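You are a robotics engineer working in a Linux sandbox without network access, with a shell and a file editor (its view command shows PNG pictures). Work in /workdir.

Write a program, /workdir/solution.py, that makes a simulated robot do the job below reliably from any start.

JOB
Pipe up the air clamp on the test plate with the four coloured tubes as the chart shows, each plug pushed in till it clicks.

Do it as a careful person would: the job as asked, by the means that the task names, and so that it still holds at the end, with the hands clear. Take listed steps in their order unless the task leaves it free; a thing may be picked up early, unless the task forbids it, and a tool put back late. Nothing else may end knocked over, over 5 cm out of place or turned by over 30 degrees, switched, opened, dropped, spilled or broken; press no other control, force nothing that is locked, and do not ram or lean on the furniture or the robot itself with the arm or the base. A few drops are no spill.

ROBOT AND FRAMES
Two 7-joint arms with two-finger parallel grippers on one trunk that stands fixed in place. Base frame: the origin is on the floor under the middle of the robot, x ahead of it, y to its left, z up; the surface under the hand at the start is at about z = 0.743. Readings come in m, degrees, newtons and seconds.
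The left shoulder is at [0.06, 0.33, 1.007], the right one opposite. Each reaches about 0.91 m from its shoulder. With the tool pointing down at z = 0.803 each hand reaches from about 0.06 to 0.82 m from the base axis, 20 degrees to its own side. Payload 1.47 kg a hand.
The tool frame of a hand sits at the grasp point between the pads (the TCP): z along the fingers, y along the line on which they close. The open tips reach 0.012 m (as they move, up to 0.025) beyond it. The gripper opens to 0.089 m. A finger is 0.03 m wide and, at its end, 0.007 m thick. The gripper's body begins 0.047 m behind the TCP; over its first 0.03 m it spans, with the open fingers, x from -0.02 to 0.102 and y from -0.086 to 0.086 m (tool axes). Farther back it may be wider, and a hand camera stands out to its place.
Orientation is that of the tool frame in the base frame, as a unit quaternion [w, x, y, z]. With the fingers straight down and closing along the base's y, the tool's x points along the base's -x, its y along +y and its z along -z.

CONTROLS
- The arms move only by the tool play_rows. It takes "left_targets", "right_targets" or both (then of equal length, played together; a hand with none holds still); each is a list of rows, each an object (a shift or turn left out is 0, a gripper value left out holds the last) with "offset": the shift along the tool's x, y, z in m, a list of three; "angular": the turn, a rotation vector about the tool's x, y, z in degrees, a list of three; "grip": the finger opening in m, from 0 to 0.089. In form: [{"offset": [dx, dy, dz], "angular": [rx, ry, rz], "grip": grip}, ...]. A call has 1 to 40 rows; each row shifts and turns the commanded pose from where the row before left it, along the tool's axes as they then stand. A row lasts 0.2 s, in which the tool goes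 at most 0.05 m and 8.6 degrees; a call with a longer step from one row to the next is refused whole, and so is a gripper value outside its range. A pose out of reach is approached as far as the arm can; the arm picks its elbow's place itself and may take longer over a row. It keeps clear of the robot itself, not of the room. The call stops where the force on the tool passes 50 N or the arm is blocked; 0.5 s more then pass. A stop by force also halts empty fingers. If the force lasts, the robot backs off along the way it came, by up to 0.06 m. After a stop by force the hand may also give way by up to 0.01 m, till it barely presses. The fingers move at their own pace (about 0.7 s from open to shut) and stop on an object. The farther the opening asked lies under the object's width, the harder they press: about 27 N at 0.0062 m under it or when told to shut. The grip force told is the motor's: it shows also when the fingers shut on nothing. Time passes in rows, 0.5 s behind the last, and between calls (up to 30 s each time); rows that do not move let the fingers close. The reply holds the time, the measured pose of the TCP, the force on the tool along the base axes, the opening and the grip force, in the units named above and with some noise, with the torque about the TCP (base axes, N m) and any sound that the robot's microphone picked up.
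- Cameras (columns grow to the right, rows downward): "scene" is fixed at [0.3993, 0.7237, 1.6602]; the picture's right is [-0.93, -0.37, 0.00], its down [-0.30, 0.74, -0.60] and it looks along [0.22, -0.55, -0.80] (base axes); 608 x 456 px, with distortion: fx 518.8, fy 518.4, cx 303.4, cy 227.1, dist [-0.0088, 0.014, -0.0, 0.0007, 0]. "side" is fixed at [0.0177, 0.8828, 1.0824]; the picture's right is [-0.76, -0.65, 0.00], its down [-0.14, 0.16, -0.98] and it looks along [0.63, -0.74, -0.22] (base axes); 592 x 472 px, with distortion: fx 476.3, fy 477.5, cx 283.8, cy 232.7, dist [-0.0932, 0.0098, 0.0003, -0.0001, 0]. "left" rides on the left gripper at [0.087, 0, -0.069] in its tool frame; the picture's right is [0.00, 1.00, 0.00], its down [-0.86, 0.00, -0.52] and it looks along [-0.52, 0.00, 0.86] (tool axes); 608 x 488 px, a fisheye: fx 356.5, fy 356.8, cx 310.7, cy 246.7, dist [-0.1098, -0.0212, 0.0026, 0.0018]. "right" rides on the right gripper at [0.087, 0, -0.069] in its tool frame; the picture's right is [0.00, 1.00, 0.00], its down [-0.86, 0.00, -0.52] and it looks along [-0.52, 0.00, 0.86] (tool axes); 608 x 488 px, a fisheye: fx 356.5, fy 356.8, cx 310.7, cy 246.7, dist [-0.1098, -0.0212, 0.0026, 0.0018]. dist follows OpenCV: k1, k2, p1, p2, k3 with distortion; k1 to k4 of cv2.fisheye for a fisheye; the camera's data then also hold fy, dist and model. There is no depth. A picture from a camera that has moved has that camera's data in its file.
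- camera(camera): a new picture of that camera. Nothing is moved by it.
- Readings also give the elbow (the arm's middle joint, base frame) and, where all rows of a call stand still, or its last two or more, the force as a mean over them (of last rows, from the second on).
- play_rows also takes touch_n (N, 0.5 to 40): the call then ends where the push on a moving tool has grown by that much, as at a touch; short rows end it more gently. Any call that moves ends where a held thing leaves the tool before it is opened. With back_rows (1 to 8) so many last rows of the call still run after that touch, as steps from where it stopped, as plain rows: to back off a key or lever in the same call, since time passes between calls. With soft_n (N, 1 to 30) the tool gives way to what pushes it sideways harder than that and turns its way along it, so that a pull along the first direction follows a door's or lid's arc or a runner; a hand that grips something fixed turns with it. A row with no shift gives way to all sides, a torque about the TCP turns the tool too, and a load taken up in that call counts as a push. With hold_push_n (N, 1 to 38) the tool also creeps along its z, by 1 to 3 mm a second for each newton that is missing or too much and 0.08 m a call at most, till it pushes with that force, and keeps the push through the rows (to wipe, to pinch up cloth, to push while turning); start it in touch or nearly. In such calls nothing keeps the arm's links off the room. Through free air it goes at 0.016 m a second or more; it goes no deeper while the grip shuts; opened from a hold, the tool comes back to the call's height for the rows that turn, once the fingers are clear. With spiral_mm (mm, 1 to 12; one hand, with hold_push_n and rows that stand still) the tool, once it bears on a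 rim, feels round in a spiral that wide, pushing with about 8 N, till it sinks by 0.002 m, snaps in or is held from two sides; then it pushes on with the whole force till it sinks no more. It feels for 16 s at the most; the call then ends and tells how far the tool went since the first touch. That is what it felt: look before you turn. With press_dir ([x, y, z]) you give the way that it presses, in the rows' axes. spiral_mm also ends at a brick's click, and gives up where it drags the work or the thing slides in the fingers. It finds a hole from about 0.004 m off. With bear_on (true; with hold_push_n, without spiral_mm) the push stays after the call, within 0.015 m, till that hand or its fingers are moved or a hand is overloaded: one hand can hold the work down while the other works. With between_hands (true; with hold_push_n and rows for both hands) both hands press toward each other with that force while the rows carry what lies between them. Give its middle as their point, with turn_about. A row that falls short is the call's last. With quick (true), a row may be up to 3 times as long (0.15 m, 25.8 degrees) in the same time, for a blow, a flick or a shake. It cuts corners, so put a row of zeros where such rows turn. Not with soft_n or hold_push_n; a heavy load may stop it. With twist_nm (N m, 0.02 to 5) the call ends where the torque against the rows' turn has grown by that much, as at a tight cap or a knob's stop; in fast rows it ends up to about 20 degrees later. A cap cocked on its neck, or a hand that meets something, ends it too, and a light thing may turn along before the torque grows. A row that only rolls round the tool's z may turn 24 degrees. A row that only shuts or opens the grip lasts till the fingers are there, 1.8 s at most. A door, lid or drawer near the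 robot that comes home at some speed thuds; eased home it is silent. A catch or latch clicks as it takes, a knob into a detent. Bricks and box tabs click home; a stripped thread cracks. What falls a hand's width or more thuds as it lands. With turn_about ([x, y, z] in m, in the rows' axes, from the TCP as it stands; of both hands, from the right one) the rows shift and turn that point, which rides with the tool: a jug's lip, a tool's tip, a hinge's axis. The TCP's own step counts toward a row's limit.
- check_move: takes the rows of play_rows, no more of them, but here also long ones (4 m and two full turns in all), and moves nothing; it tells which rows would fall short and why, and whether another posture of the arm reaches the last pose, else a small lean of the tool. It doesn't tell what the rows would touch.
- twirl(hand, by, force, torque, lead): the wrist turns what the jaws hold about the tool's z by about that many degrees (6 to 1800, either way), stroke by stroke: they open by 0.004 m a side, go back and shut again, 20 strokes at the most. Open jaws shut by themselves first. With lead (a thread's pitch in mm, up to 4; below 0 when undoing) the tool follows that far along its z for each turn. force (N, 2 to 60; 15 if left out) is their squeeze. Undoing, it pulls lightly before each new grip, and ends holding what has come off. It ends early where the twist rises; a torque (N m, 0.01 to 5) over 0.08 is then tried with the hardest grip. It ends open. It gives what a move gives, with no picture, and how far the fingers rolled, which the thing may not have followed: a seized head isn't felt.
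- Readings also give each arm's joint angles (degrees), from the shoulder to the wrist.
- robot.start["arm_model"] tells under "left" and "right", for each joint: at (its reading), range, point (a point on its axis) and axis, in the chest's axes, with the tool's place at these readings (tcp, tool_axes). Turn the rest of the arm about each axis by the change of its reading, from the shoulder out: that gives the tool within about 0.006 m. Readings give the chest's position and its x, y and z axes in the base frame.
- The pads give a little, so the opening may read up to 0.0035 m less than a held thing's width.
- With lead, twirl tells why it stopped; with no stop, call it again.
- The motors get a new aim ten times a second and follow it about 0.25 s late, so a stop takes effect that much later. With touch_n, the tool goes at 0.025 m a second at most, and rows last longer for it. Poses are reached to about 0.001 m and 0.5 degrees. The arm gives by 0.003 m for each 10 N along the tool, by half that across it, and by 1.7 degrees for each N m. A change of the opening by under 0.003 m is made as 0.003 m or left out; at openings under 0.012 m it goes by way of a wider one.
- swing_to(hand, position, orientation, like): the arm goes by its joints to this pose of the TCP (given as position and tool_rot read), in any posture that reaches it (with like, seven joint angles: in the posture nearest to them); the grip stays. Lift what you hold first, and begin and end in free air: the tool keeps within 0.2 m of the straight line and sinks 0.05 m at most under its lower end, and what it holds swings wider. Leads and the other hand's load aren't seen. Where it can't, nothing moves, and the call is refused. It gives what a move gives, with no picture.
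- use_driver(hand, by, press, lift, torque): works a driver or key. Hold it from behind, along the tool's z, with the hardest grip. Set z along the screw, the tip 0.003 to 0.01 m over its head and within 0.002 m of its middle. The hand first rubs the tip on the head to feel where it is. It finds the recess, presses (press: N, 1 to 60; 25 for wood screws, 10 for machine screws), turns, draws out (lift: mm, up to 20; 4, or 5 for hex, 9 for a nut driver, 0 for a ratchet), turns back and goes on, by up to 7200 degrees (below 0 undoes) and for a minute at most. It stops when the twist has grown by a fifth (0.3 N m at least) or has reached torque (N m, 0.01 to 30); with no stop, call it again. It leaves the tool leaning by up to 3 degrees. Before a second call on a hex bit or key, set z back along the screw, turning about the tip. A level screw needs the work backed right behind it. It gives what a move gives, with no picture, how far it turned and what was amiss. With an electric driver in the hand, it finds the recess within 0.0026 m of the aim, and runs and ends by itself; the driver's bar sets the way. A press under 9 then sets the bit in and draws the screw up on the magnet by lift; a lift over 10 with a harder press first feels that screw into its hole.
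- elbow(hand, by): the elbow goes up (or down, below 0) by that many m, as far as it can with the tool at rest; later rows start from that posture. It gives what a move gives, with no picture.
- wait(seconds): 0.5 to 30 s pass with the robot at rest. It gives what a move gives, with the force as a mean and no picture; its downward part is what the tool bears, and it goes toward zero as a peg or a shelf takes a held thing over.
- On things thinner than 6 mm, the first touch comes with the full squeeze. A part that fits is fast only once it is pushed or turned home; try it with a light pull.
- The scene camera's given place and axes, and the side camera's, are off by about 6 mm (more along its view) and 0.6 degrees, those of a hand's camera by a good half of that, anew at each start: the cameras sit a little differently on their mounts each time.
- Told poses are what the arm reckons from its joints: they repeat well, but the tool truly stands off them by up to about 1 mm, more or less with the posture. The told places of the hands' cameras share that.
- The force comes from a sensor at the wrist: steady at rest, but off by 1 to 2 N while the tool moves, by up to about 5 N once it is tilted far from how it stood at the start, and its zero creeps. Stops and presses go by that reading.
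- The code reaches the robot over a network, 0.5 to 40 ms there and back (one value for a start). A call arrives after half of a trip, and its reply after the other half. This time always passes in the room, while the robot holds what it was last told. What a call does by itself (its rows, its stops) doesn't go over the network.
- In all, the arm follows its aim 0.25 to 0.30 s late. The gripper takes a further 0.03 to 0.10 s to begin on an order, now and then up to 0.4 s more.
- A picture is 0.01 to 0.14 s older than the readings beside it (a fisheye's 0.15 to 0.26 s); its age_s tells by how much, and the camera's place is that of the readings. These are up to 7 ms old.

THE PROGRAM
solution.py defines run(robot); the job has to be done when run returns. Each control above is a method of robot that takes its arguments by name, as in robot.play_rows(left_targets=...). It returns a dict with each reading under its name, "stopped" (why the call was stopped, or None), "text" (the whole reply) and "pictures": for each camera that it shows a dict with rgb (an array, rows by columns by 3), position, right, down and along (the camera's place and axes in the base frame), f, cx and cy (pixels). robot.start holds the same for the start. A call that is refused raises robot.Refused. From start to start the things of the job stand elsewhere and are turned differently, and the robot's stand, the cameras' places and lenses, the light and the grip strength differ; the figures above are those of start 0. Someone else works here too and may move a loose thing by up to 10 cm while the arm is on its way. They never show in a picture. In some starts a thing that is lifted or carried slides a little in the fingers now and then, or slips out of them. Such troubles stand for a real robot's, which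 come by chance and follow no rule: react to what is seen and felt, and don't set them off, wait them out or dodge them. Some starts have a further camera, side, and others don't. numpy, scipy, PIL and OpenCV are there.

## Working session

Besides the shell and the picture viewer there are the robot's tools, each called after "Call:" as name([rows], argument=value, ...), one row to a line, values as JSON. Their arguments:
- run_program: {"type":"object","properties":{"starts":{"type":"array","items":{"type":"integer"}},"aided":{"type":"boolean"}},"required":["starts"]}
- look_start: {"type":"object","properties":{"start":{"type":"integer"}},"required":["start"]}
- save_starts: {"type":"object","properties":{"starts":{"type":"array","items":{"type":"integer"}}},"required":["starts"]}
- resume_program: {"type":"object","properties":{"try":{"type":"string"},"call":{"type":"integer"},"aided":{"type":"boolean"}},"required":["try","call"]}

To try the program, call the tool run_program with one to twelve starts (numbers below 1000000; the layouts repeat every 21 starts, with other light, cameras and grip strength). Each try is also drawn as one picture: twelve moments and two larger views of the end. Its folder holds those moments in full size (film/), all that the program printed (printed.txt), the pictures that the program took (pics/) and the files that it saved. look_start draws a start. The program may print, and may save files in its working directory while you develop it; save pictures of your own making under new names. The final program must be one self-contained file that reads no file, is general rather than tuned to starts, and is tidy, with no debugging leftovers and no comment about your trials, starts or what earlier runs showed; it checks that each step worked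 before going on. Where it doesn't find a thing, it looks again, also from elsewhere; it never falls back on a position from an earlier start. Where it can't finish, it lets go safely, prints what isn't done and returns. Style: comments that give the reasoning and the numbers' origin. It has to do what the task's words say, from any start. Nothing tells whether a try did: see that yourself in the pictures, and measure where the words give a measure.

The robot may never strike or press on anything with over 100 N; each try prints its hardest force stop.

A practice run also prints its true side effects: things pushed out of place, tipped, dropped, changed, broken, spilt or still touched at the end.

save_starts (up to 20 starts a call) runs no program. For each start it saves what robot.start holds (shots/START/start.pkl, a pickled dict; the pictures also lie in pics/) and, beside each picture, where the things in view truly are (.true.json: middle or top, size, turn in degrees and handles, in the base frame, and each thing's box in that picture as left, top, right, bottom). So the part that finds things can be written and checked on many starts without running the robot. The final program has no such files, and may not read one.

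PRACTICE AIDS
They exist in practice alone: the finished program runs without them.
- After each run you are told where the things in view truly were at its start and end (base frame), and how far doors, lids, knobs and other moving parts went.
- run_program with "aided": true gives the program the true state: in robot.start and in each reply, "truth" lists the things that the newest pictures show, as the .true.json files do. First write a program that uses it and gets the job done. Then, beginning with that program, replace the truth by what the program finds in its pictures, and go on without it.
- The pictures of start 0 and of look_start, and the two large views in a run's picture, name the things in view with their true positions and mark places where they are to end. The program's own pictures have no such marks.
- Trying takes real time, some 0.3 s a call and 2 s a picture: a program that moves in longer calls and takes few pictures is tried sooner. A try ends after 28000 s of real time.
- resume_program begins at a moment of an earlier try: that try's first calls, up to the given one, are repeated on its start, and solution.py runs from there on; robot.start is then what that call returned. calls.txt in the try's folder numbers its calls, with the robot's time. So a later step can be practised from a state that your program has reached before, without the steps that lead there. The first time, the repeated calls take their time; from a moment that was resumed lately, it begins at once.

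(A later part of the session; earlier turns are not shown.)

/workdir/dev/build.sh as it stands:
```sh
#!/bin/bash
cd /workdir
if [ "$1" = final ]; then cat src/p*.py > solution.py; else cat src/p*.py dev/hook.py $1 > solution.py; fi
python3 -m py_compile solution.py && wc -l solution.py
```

```bash
cd /workdir; sed -n 1,290p src/p8*.py
```

```text
# ---------------------------------------------------------------- the job
class Step:
    """One thing to do: take a hold with a hand, and carry it along the path that route(hold) gives."""

    def __init__(self, hand, hold, route=None, port=None, raking=None):
        self.hand, self.hold, self.route, self.port, self.raking = hand, hold, route, port, raking


class Job:
    def __init__(self, robot):
        self.rig = Rig(robot)
        self.plugged = set()        # ports that have their plug
        self.doubted = set()        # those of them whose plug may have come loose since
        self.pressed = set()        # those that have been pressed home again
        self.failures = []          # (hand, hold) of the steps that went wrong
        self.shifts = dict.fromkeys(CHART, 0)
        self.plate = self.casts = None

    # ------------------------------------------------------------ looking
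    def look(self, hand):
        view = self.rig.look(hand)
        read_colours(view, self.plate, self.casts[hand])
        return view

    def look_from(self, paths):
        self.rig.go(paths, rest=2)
        return [self.look(hand) for hand in paths]

    def over(self, hand, to):
        """The way to a pose over the fixtures: up, across and down."""
        now = self.rig.at(hand)
        high = [moved(at, UP * max(TRAVEL_Z - at[2], 0.0)) for at in (now, to)]
        return [eased(hand, at, -WRIST_SLACK) for at in high] + [to]

    def set_out(self, hand, to):
        """Take a hand to a pose, and the other one out of its way."""
        idle = next(other for other in HANDS if other != hand)
        parked = pose([0.40, 0.53 * SIDE[idle], 1.08], *self.rig.at(idle)[3:])
        self.rig.unwind(hand)
        self.rig.go({hand: self.over(hand, to), idle: self.over(idle, eased(idle, parked, 30.0))}, grip=OPEN, rest=2)

    def overview(self, again):
        """Look down on the bench with both hands; each time that it is again, from other places too."""
        def facing_ports(hand, u, v):       # the wrist is wound whichever way lets it face them best
            at, now = pose(self.plate.to_base([u, SIDE[hand] * v, 0.25]), self.plate.yaw, -12.0), self.rig.at(hand)[3]
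            return min((eased(hand, path[0], 12.0) for path in windings(hand, at[None])),
                       key=lambda at: abs(wrap(at[3] - self.plate.yaw)) + abs(at[3] - now) / 40.0)

        # From the first place, 0.25 over the ports, the picture just reaches past the bench's edge.
        places, views = [(-0.12, 0.20), (-0.19, 0.36), (-0.20, 0.15), (-0.02, 0.30)], []
        for u, v in places[:1] + [places[1 + k % 3] for k in range(min(again, 3))]:
            views += self.look_from({hand: self.over(hand, facing_ports(hand, u, v)) for hand in HANDS})
        self.plate.set_plugs(self.plugged)
        seen = Overview(views, self.plate, self.plugged)
        if self.rig.heard("pop"):
            self.doubted |= self.plugged
        self.doubted |= {port for name in CHART for port in CHART[name]
                         if port in self.plugged - self.pressed and not self.looks_plugged(seen, name, port)}
        return seen

    def looks_plugged(self, seen, name, port):
        """Where no finger hides them, the back of the sleeve and the tube's first bit show before the port."""
        line = self.plate.port(port) - np.outer(np.arange(0.018, 0.038, 0.002), self.plate.axes[0])
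        return colour_at(seen.nearest(line[-1]), name, line, "past_hand", witnesses=0).mean() > 0.6

    # ------------------------------------------------------------ choosing
    def raised(self):
        return [name for name in CHART if self.plugged & set(CHART[name])]

    def second_route(self, hand, first, second):
        def route(plug):
            paths = windings(hand, second_path(self.plate, plug, first, second))
            if not paths:
                return np.inf, None
            inserted = moved(paths[0][-1], (STAND_OFF + 0.012) * self.plate.axes[0])
            return strain(hand, np.vstack([paths[0], inserted])), paths[0]
        return route

    def first_route(self, hand, port, angle):
        def route(plug):
            grasp, ways = self.rig.wound(hand, grasp_pose(plug)), []
            for end, in windings(hand, holding(before_port(self.plate, port, STAND_OFF), self.plate.yaw)[None]):
                path, cost = first_path(self.plate, hand, grasp, end, plug.colour, port, angle)
                inserted = moved(end, (STAND_OFF + 0.012) * self.plate.axes[0])
                ways.append((cost + strain(hand, np.vstack([path, inserted])) + abs(end[3] - grasp[3]) / 900.0, path))
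            return min(ways, key=lambda way: way[0])
        return route

    def shift_route(self, hand, change):
        """Take a tube by a spot and put it down as change(spot) says: at a point, turned by an angle,
        and carried there by way of two points in the air."""
        def route(spot):
            best, (point, turn, airborne) = (np.inf, None), change(spot)
            for flip in (0.0, 180.0):
                start = grasp_pose(spot) + [0.0, 0.0, 0.0, flip, 0.0, 0.0]
                end = pose([*point[:2], self.plate.floor(point) + FINGERTIP + 0.012], start[3] + turn)
                for path in windings(hand, np.array([start, moved(start, UP * 0.04), end])):
                    high = [eased(hand, pose(via + UP * FINGERTIP, at[3]), -WRIST_SLACK) for via, at in zip(airborne, path[::2])]
                    path = np.array([*path[:2], *high, moved(path[2], UP * 0.04), path[2]])
                    cost = strain(hand, path) + abs(path[0, 3] - self.rig.at(hand)[3]) / 900.0
                    if cost < best[0] and fits(self.plate, path[0]):
                        best = cost, path
            return best
        return route

    def tails(self, name, first, second):
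        """The angles at which the tail may be laid so that a hand can finish the tube, with their costs."""
        options = []
        for angle, cost in tail_angles(name):
            free = tail_end(self.plate, name, first, angle)
            cost += min(self.second_route(hand, first, second)(free)[0] for hand in HANDS)
            cost += 0.4 * (angle * (PORT_V[second] - PORT_V[first]) < 0.0)      # the longer way round
            if cost < np.inf:
                options.append((angle, cost))
        return options

    def plug_steps(self, seen, plug):
        """The ways to bring this plug to a port, with their costs."""
        hangs = self.plate.to_plate(plug.point)[0] < BENCH[0] - 0.027      # past the edge by more than its sleeve
        if hangs or not fits(self.plate, grasp_pose(plug)) or in_the_way(seen.views, plug, self.raised()):
            return []
        steps = []
        for hand, (port, other) in itertools.product(HANDS, itertools.permutations(CHART[plug.colour])):
            if port in self.plugged or stretch(hand, grasp_pose(plug)) > REACH:
                continue
            if other in self.plugged:
                routes = [(self.second_route(hand, other, port), 0.0)]
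            else:
                routes = [(self.first_route(hand, port, angle), cost) for angle, cost in self.tails(plug.colour, port, other)]
            steps += [(cost + route(plug)[0] + self.bad_luck(hand, plug), Step(hand, plug, route, port))
                      for route, cost in routes]
        return [step for step in steps if step[0] < np.inf]

    def swings(self, seen, name, port):
        """For a tube that is plugged in at one end: spots to take it by and ways to swing its tail about
        the port, each with a cost."""
        plate, span, pivot = self.plate, SPAN[name], before_port(self.plate, port, 0.009)
        spots = [(abs(np.linalg.norm(spot.point - pivot) - 0.7 * span) / 0.1, spot) for spot in seen.spots[name]
                 if 0.14 < np.linalg.norm(spot.point - pivot) < span - 0.06]    # there it lies on the bench
        changes = []
        for angle, cost in self.tails(name, port, next(other for other in CHART[name] if other != port)):
            def swing(spot, way=plate.yaw + 180.0 - angle):
                point = pivot + (np.linalg.norm((spot.point - pivot)[:2]) - 0.015) * heading(way)
                point[2] = spot.point[2]
                along = spot.yaw + 180.0 * (spot.axis @ (spot.point - pivot) < 0.0)
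                # High enough for a hanging plug to clear the bench's edge, and nearer the port so as not to pull.
                return point, wrap(way - along), np.array([spot.point, point]) + UP * 0.11 + 0.025 * plate.axes[0]
            changes.append((cost + 2.0 * in_the_way(seen.views, tail_end(plate, name, port, angle), self.raised()), swing))
        return spots, changes

    def lays(self, seen, name):
        """The same for a loose tube, best taken near its middle.  It is laid along the plate, and carried
        over the plate too: it could spring or creep off the bench if it came down near the edge."""
        plate, span = self.plate, SPAN[name]
        ends = max(itertools.combinations([hold.point for hold in seen.spots[name] + seen.plugs[name]], 2),
                   key=lambda pair: np.linalg.norm(pair[0] - pair[1]))
        middle, changes = (ends[0] + ends[1]) / 2.0, []
        for u, v in itertools.product((-0.11, -0.15, -0.185), np.arange(-0.25, 0.26, 0.1)):
            place = plate.to_base([u, v, 0.0])
            place[2] = plate.floor(place) + PLUG_R
            plugs = [Hold(name, place + s * span / 2.0 * plate.axes[1], plate.yaw + s * 90.0) for s in (1, -1)]
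            costs = [cost for plug in plugs for cost, _ in self.plug_steps(seen, plug)]
            if costs and np.linalg.norm(place - middle) > 0.05:
                line = place + np.outer(np.linspace(-0.55, 0.55, 80) * span, plate.axes[1])
                crowded = any(colour_at(seen.nearest(place), other, line + du * plate.axes[0]).max() > 0.8
                              for other in CHART if other != name for du in (-0.02, 0.0, 0.02))
                crowded += any(self.caged(point, self.raised()) for point in line)

                def lay(spot, place=place):
                    # The tube lands in line with the piece that is held.  Its longer end has to hang clear of
                    # the loops, and is laid out as the hand comes down from over the tube's middle.
                    turn = (plate.yaw - spot.yaw) % 180.0 - 90.0
                    off = np.copysign(np.linalg.norm(spot.point - middle), (spot.point - middle) @ spot.axis)
                    start = spot.point + max(-0.15 - plate.to_plate(spot.point)[0], 0.0) * plate.axes[0]
                    airborne = np.array([start, place]) + UP * (0.65 * span + abs(off))
                    return place + off * heading(spot.yaw + turn), turn, airborne
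                changes.append((min(costs) + crowded + 0.4 * (u < -0.17) + abs(v) / 2.0, lay))
        return [(np.linalg.norm(spot.point - middle) / 0.1, spot) for spot in seen.spots[name]], changes

    def shift_steps(self, seen, name):
        """The ways to lay a tube so that one of its plugs can be brought to a port, with their costs."""
        if len(seen.spots[name]) < 2:
            return []
        taken = self.plugged & set(CHART[name])
        spots, changes = self.swings(seen, name, *taken) if taken else self.lays(seen, name)
        free = ((cost, spot) for cost, spot in sorted(spots, key=lambda entry: entry[0] + self.bad_luck(None, entry[1]))
                if any(fits(self.plate, grasp_pose(spot) + [0.0, 0.0, 0.0, flip, 0.0, 0.0]) for flip in (0.0, 180.0))
                and not in_the_way(seen.views, spot, self.raised()))
        steps = []
        for (spot_cost, spot), (change_cost, change), hand in itertools.product(
                itertools.islice(free, 6), sorted(changes, key=lambda entry: entry[0])[:6], HANDS):
            route = self.shift_route(hand, change)
            steps.append((spot_cost + change_cost + route(spot)[0] + self.bad_luck(hand, spot), Step(hand, spot, route)))
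        return [step for step in steps if step[0] < np.inf]

    def rake_steps(self, seen, name):
        """The ways to rake a tube away from the fixtures, or a plug away from the rim, with their costs.
        Raked near its middle, a tube moves as a whole."""
        plate, steps = self.plate, []
        holds = [(spot, -0.11, np.linalg.norm(spot.point - np.mean([other.point for other in seen.spots[name]], 0)) / 0.1)
                 for spot in seen.spots[name] if plate.to_plate(spot.point)[0] > -0.075 and name not in self.raised()]
        holds += [(plug, -0.255, 1.0) for plug in seen.plugs[name] if -0.24 < plate.to_plate(plug.point)[0] < PLATE[0]]
        for (hold, to, cost), side in itertools.product(holds, (1.0, -1.0)):
            path = rake_path(plate, hold, side, to) if abs(hold.axis @ plate.axes[0]) < 0.6 else None
            if path is not None:
                ahead = to - 0.01 - plate.to_plate(hold.point)[0]
                swept = hold.point + skin(np.array([ahead, 0.03, -0.025, 0.025, 0.0, 0.0]), 0.002) @ plate.axes
                cost += sum(3.0 * (colour_at(seen.views, other, swept).max() > 0.8) for other in CHART if other != name)
                steps += [(cost + strain(hand, wound) + self.bad_luck(hand, hold), Step(hand, hold, raking=wound))
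                          for hand in HANDS for wound in windings(hand, path)]
        return [step for step in steps if step[0] < np.inf]

    def bad_luck(self, hand, hold):
        """What has failed at this place before is tried later than other ways."""
        return sum(2.0 + 0.5 * (hand == before) for before, other in self.failures
                   if other.colour == hold.colour and np.linalg.norm(other.point - hold.point) < 0.03)

    def caged(self, point, names):
        """Whether the point is within a finger's room of the loops that these tubes make when plugged in."""
        u, v, _ = self.plate.to_plate(point)
        ends = [sorted(PORT_V[port] for port in CHART[name]) for name in names]
        return u > -0.18 and any(low - 0.03 < v < high + 0.03 for low, high in ends)

    def traps(self, seen, name):
        """A cost for the loose tubes that this one's loop would lie across: by how much of them it covers,
        and more if it leaves them no plug in the open."""
        cost = 0.0
        for other in set(seen.plugs) - {name}:
            covered = [self.caged(spot.point, [name]) for spot in seen.spots[other]]
            if any(covered):
                cost += 2.0 * np.mean(covered) + 3.0 * all(
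                    self.caged(plug.point, [name, *self.raised()]) or not fits(self.plate, grasp_pose(plug))
                    for plug in seen.plugs[other])
        return cost

    def choose(self, seen):
        """The cheapest step.  A loose tube that hangs over the bench's edge is saved before it creeps off,
        and a begun tube is finished.  Then come those near the ports and others that a finished loop
        would cage in, and one that lies on top goes before the one beneath it.  A tube is only shifted
        where its plugs are hard to use as it lies."""
        def delay(name):
            depths = [-self.plate.to_plate(hold.point)[0] for hold in seen.spots[name] + seen.plugs[name]] or [0.2]
            if name in self.raised():
                return -3.0
            if max(depths) > -BENCH[0]:
                return -8.0
            return min(np.median(depths), 0.18) / 0.08 + 1.5 * seen.covered[name] + self.traps(seen, name)

        steps = []
        for name in sorted(seen.plugs, key=delay):
            if steps and delay(name) > min(cost for cost, _ in steps):
                break
            options = [step for plug in seen.plugs[name] for step in self.plug_steps(seen, plug)]
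            for more in (self.shift_steps, self.rake_steps):
                if not options or min(cost for cost, _ in options) > 2.4:
                    options += [(cost + 0.3 + self.shifts[name], step) for cost, step in more(seen, name)]
            steps += [(delay(name) + cost, step) for cost, step in options]
        return min(steps, key=lambda entry: entry[0])[1] if steps else None

    # ------------------------------------------------------------ taking hold
    def path_for(self, step, hold):
        """The step's path from this hold on, or None if the hand cannot take it so."""
        cost, path = step.route(hold)
        return path if cost < np.inf and fits(self.plate, path[0]) else None

    def find_again(self, step, views, near, within):
        """The step's hold as the last of the views shows it.  On a tube, a spot close by will do."""
        flat = Map(views[-1], self.plate)
        if near.is_plug:
            found = [lying_plug(views[-1], guess, self.plate) for guess in flat.plugs(near.colour, near.point, within)]
            found = [plug for plug in found if plug.quality > 0.62][:1]
        else:
            found = sorted(flat.spots(near.colour, near.point, within),
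                           key=lambda spot: np.linalg.norm(spot.point - near.point))[:7]
            found = [spot for spot in found if self.path_for(step, spot) is not None
                     and not in_the_way(views, spot, self.raised())]
        if not found:
            raise Trouble(f"the {step.hold} is gone, or there is no room beside it")
        return found[0]

    def close_look(self, step):
        """Look at the hold from beside it and from over it.  Gives it as it lies now, and its path."""
        rig, plate, hand = self.rig, self.plate, step.hand

        def path_for(hold):
            path = self.path_for(step, hold)
            if path is None:
                raise Trouble(f"the {hold} cannot be taken as it lies")
```

```bash
cd /workdir; sed -n 291,560p src/p8*.py
```

```text
            return path

        # Seen from 0.11 to one side, the hold's height and slope show; the side nearer the arm is easier.
        yaw = path_for(step.hold)[0, 3]
        sides = [pose([*(step.hold.point + s * 0.11 * heading(yaw + 90.0))[:2], TRAVEL_Z - 0.02], yaw) for s in (1, -1)]
        self.set_out(hand, eased(hand, min(sides, key=lambda at: stretch(hand, at) + plate.to_plate(at[:3])[0]), -10.0))
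        views = [self.look(hand)]
        first = self.find_again(step, views, step.hold, 0.13)      # someone may have moved it by 0.1
        hover = moved(path_for(first)[0], UP * HOVER)
        above = eased(hand, moved(hover, UP * 0.13), -WRIST_SLACK)
        rig.go({hand: [above]})
        rig.unwind(hand)
        views += self.look_from({hand: [above, hover]})
        hold = self.find_again(step, views, first, 0.05)
        if hold.is_plug:
            # Two views give the height to 1 mm and the slope to 2 degrees.  If the plug lies flat, or
            # they disagree because it is still creeping over the bench, the bench gives them better.
            both = plug_from(views, [first, hold], plate)
            if both.quality < 0.68 and hold.quality < 0.8:
                raise Trouble(f"the two looks at the {hold} disagree")
            if both.quality >= 0.68 and (abs(both.point[2] - hold.point[2]) > 0.0025 or abs(both.pitch) > 4.5):
                hold = both
            if in_the_way(views, hold, self.raised()):
                raise Trouble(f"another tube is too near the {hold}")
        return hold, path_for(hold)

    def check_grip(self, hand, hold):
        """The pads may read 3.5 mm too little.  To shift a tube, its sleeve will do as well."""
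        if not 2.0 * (PLUG_R if hold.is_plug else TUBE_R) - 0.0035 < self.rig.width(hand) < 2.0 * PLUG_R + 0.002:
            raise Trouble(f"the {hold.colour} {'plug' if hold.is_plug else 'tube'} is not in the fingers")

    def take(self, hand, hold, grasp):
        """Go down till the fingertips feel the bench, or to the grasp where nothing is under them, and grip.
        Gives the hold's place in the tool frame and how far the hand leans against it."""
        rig = self.rig
        rig.go({hand: [moved(grasp, UP * 0.02)]}, step=0.02)
        rig.settle(hand, moved(grasp, UP * 0.012))
        reply = rig.play({hand: [moved(grasp, UP * -0.003)]}, step=0.0015, touch_n=2.5)
        if not reply["stopped"]:
            rig.play({hand: [grasp]})
        elif rig.at(hand)[2] > grasp[2] + 0.003:
            raise Trouble(f"the fingers came down on something beside the {hold}")
        rig.grip(hand, 0.0)
        self.check_grip(hand, hold)
        at = rig.at(hand)
        return (hold.point - at[:3]) @ axes(at) * [1.0, 0.0, 1.0], at[4] - hold.pitch

    def rake(self, step):
        rig, hand, (down, out) = self.rig, step.hand, step.raking
        self.set_out(hand, moved(down, UP * 0.14))
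        rig.grip(hand, 0.0)
        rig.go({hand: [moved(down, UP * 0.06)]}, step=0.02)
        if rig.play({hand: [moved(down, UP * 0.012)]}, step=0.005, touch_n=4.0)["stopped"]:
            raise Trouble(f"something lies over the {step.hold}")
        rig.settle(hand, moved(down, UP * 0.012))
        rig.play({hand: [moved(down, UP * -0.005)]}, step=0.0015, touch_n=2.5)
        above = rig.at(hand)[2] - down[2]
        if above > 0.003:
            raise Trouble(f"the fingers came down on something beside the {step.hold}")
        self.shifts[step.hold.colour] += 1
        rig.play({hand: [moved(at, UP * (above + 0.001)) for at in (down, out)]}, step=0.005, touch_n=8.0)
        rig.go({hand: [moved(rig.at(hand), UP * 0.08)]}, step=0.02)
        rig.grip(hand, OPEN)

    def let_go(self, hand):
        """Put down what the hand holds, clear of the fixtures, then open it and lift it."""
        rig, plate = self.rig, self.plate
        at = rig.at(hand)
        if 0.002 < rig.width(hand) < 0.018 and at[2] > plate.floor(at[:3]) + 0.04:
            u = plate.to_plate(at[:3])[0]
            at = moved(at, (np.clip(u, -0.27, -0.07) - u) * plate.axes[0])
            down = pose([*at[:2], plate.floor(at[:3]) + FINGERTIP + 0.01], at[3], TILT)
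            if not rig.play({hand: [at, moved(down, UP * min(at[2] - down[2], 0.04))]}, step=0.03)["stopped"]:
                rig.play({hand: [down]}, step=0.005, touch_n=3.0)
        rig.grip(hand, OPEN)
        at = rig.at(hand)
        if at[2] < TRAVEL_Z - 0.1:
            rig.play({hand: [moved(at, UP * 0.06 - 0.008 * plate.axes[0])]}, step=0.02)

    # ------------------------------------------------------------ plugging in
    def push(self, hand, tip, hole, zero):
        """Push the held plug in from just before the hole.  Tells whether it clicked.

        A straight plug clicks at 15 to 17 N and slides in the fingers at about 24 N.  The arm gives
        sideways under the push, and that or a slant jams the stem.  So the push grows step by step,
        each step gives way to the sideways force, and from 18 N on the plug is rocked, not forced."""
        rig, inward = self.rig, self.plate.axes[0]

        def load():
            return (zero - rig.force(hand)) @ inward

        def depth():
            return (rig.at(hand)[:3] + axes(rig.at(hand)) @ tip - hole) @ inward

        def advance(by):
            reply = rig.nudge(hand, by * inward + (rig.force(hand) - zero + load() * inward) / STIFF_ACROSS)
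            if reply["stopped"] or rig.width(hand) < 0.009:
                raise Trouble("the plug left the fingers or the hand was blocked during the push")

        def build_up(force):
            for _ in range(12):
                if load() > force or rig.heard("snap", forget=False):
                    break
                advance(np.clip((force + 1.0 - load()) / STIFF_ALONG, 0.001, 0.0025))

        rig.heard("snap")
        advance(0.006)
        build_up(7.5)
        if depth() < 0.003:     # in the bore it would be 5 mm deep by now, so it is on the rim
            advance(-load() / STIFF_ALONG - 0.002)
            rig.call("play_rows", **{hand + "_targets": [{}] * 3}, hold_push_n=9.0, spiral_mm=5.0,
                     press_dir=(inward @ axes(rig.at(hand))).tolist(), turn_about=tip.tolist())
        for angle in (-4.0, 4.0, -7.0, 7.0):
            if depth() > 0.002 and not rig.heard("snap", forget=False):
                build_up(18.0)
                if load() > 14.0:       # a plug that is not jammed jumps in as it clicks, and the push drops
                    rows = [{"angular": [0.0, way * angle / 5.0, 0.0]} for way in (1.0, -1.0) for _ in range(5)]
                    rig.call("play_rows", **{hand + "_targets": rows + [{}] * 3}, turn_about=tip.tolist())
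        clicked = rig.heard("snap")
        if clicked:
            build_up(12.0)      # the click comes up to 2 mm before the collar meets the port
        for _ in range(2):      # a loaded arm would jump when the fingers open
            advance(-load() / STIFF_ALONG)
        return clicked

    def leave(self, hand):
        """Let go of a plug in its port, and go up and away from the fixtures."""
        self.rig.grip(hand, OPEN)
        at, inward = self.rig.at(hand), self.plate.axes[0]
        self.rig.go({hand: [moved(at, UP * 0.03 - 0.01 * inward), moved(at, UP * 0.07 - 0.04 * inward)]}, step=0.015)

    def insert(self, hand, colour, port, in_hand, lean):
        """From the stand-off: line the plug up with the port and push it in.  Tells whether it clicked;
        if not, the hand is at the stand-off again."""
        rig, plate, (inward, left, _) = self.rig, self.plate, self.plate.axes
        stand_off, zero = rig.at(hand), rig.force(hand)
        view = self.look(hand)
        # The picture gives the port's place sideways.  Its height is best taken from the survey, as
        # the plug's was at the grasp: then an error in it cancels.
        hole, pixel = plate.port(port), see_port(view, plate.port(port), plate.yaw, 0.005)
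        if pixel is not None:
            hole += (view.on_plane(pixel, hole, inward) - hole) @ left * left
        # A plug that has not moved in the fingers is seen within 1 mm of its place and 2 +- 2 degrees
        # nose down.  More than that is a slide, which is allowed for, or mended by a new grasp.
        plug = held_plug(view, colour, in_hand)
        slid, turned = (plug.point - stand_off[:3]) @ axes(stand_off) - in_hand, stand_off[4] - plug.pitch - 2.0 - lean
        if plug.quality < 0.65 or np.linalg.norm(slid) > 0.005 or not -4.0 - lean < turned < 15.0:
            raise Trouble(f"the {colour} plug has slid in the fingers")
        if np.linalg.norm(slid) > 0.0012 or abs(turned) > 5.0:
            in_hand, lean = in_hand + slid, max(lean + turned, 2.0)
        ready = holding(hole - (TIP + 0.004) * inward, stand_off[3] + wrap(plate.yaw - stand_off[3]), lean, in_hand)
        rig.go({hand: [ready]}, step=0.008)
        rig.settle(hand, ready)
        clicked = self.push(hand, in_hand + TIP * inward @ axes(ready), hole, zero)
        if not clicked:
            rig.go({hand: [moved(rig.at(hand), -0.015 * inward), stand_off]}, step=0.005, rest=2)
        return clicked

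    def press(self, port):
        """Take hold of the plug in a port once more and push it home; or find that it is gone."""
        rig, plate, inward = self.rig, self.plate, self.plate.axes[0]
        print("pressing", port, "again")
        self.doubted.discard(port)
        self.pressed.add(port)
        grasp = holding(before_port(plate, port, -0.008), plate.yaw)    # on the sleeve, home or 5 mm short
        hand, path = min(((hand, path) for hand in HANDS for path in windings(hand, grasp[None])),
                         key=lambda way: strain(*way) + stretch(*way)[0])
        grasp, back = path[0], moved(path[0], UP * 0.06 - 0.04 * inward)
        try:
            self.set_out(hand, back)
            zero = rig.force(hand)
            if see_port(rig.look(hand), plate.port(port), plate.yaw, 0.005) is None:
                rig.go({hand: [moved(grasp, UP * 0.03)]}, step=0.015)
                if rig.play({hand: [grasp]}, step=0.003, touch_n=4.0)["stopped"]:
                    raise Trouble(f"something lies over the plug in {port}")
                rig.grip(hand, 0.0)
            if 0.009 < rig.width(hand) < 0.015:
                self.push(hand, IN_HAND + TIP * inward @ axes(grasp), plate.port(port), zero)
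            else:
                self.plugged.discard(port)
        except Trouble as trouble:
            print("  that failed:", trouble)
        self.leave(hand)

    def carry_out(self, step, guarded):
        rig, hand = self.rig, step.hand
        hold, path = self.close_look(step)
        in_hand, lean = self.take(hand, hold, path[0])
        # A tube that runs under another or between the fixtures could snag; a plug pulls out at 10 N or more.
        rig.go({hand: path[1:2]}, step=0.015)
        if guarded and rig.play({hand: path[2:3]}, touch_n=8.0)["stopped"]:
            rig.play({hand: path[1:2]}, step=0.03)
            raise Trouble(f"the {hold.colour} tube caught on something or slipped")
        rig.go({hand: path[2:]}, step=0.03, turn=7.0, rest=2)
        self.check_grip(hand, hold)
        if not step.port:
            self.shifts[hold.colour] += 1
            self.let_go(hand)
            return
        try:
            if not any(self.insert(hand, hold.colour, step.port, in_hand, lean) for _ in range(2)):
                raise Trouble(f"the {hold.colour} plug did not click into {step.port}")
        except Trouble:
            # A bent tube would spring off anywhere: unbend it before it is put down.
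            if hold.colour in self.raised() and rig.width(hand) > 0.002:
                rig.go({hand: path[:0:-1]}, step=0.015, turn=7.0)
            raise
        self.plugged.add(step.port)
        self.pressed.discard(step.port)
        self.leave(hand)

    def attempt(self, step, seen):
        name = step.hold.colour
        print(f"{step.hand} hand: {step.hold} to {step.port or 'a better place'}")
        near_fixtures = any(self.plate.to_plate(spot.point)[0] > -0.012 for spot in seen.spots[name])
        try:
            if step.route:
                self.carry_out(step, name not in self.raised() and (seen.covered[name] or near_fixtures))
            else:
                self.rake(step)
        except Trouble as trouble:
            print("  that failed:", trouble)
            self.failures.append((step.hand, step.hold))
            self.let_go(step.hand)

    def work(self):
        """Look, do the best next step, and look again, until the last look shows all plugs in."""
        self.plate, self.casts = survey(self.rig)
        again = 0
        for _ in range(70):     # eight steps would do if all lay well and nothing slipped
            try:
                seen = self.overview(again)
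                if len(self.plugged - self.doubted) == len(PORT_V):
                    return
                step = None if self.doubted else self.choose(seen)
                again = 0 if step or self.doubted else again + 1
                for port in sorted(self.doubted):
                    self.press(port)
                if step:
                    self.attempt(step, seen)
            except Trouble as trouble:
                print("  that failed:", trouble)
                again += 1
                for hand in HANDS:
                    self.rig.unwind(hand)
            if again > 4:
                raise Trouble("no tube that is left can be seen and reached")


def run(robot):
    job = Job(robot)
    try:
        job.work()
    except Trouble as trouble:
        print("stopped:", trouble)
    missing = sorted(set(PORT_V) - job.plugged | job.doubted)
    if not missing:
        print("done: all eight plugs clicked in")
        return
    print("not done: no plug is known to be home in", ", ".join(missing))
    for hand in HANDS if job.plate else ():
        with contextlib.suppress(Trouble):
            job.let_go(hand)
```

```bash
cd /workdir; dev/build.sh final; grep -n -i "truth\|open(\|pickle\|runs/\|debug" solution.py; python3 -m pyflakes solution.py 2>&1 | head; cp solution.py dev/final_a.py
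```

```text
1494 solution.py
python3.13: No module named pyflakes
```

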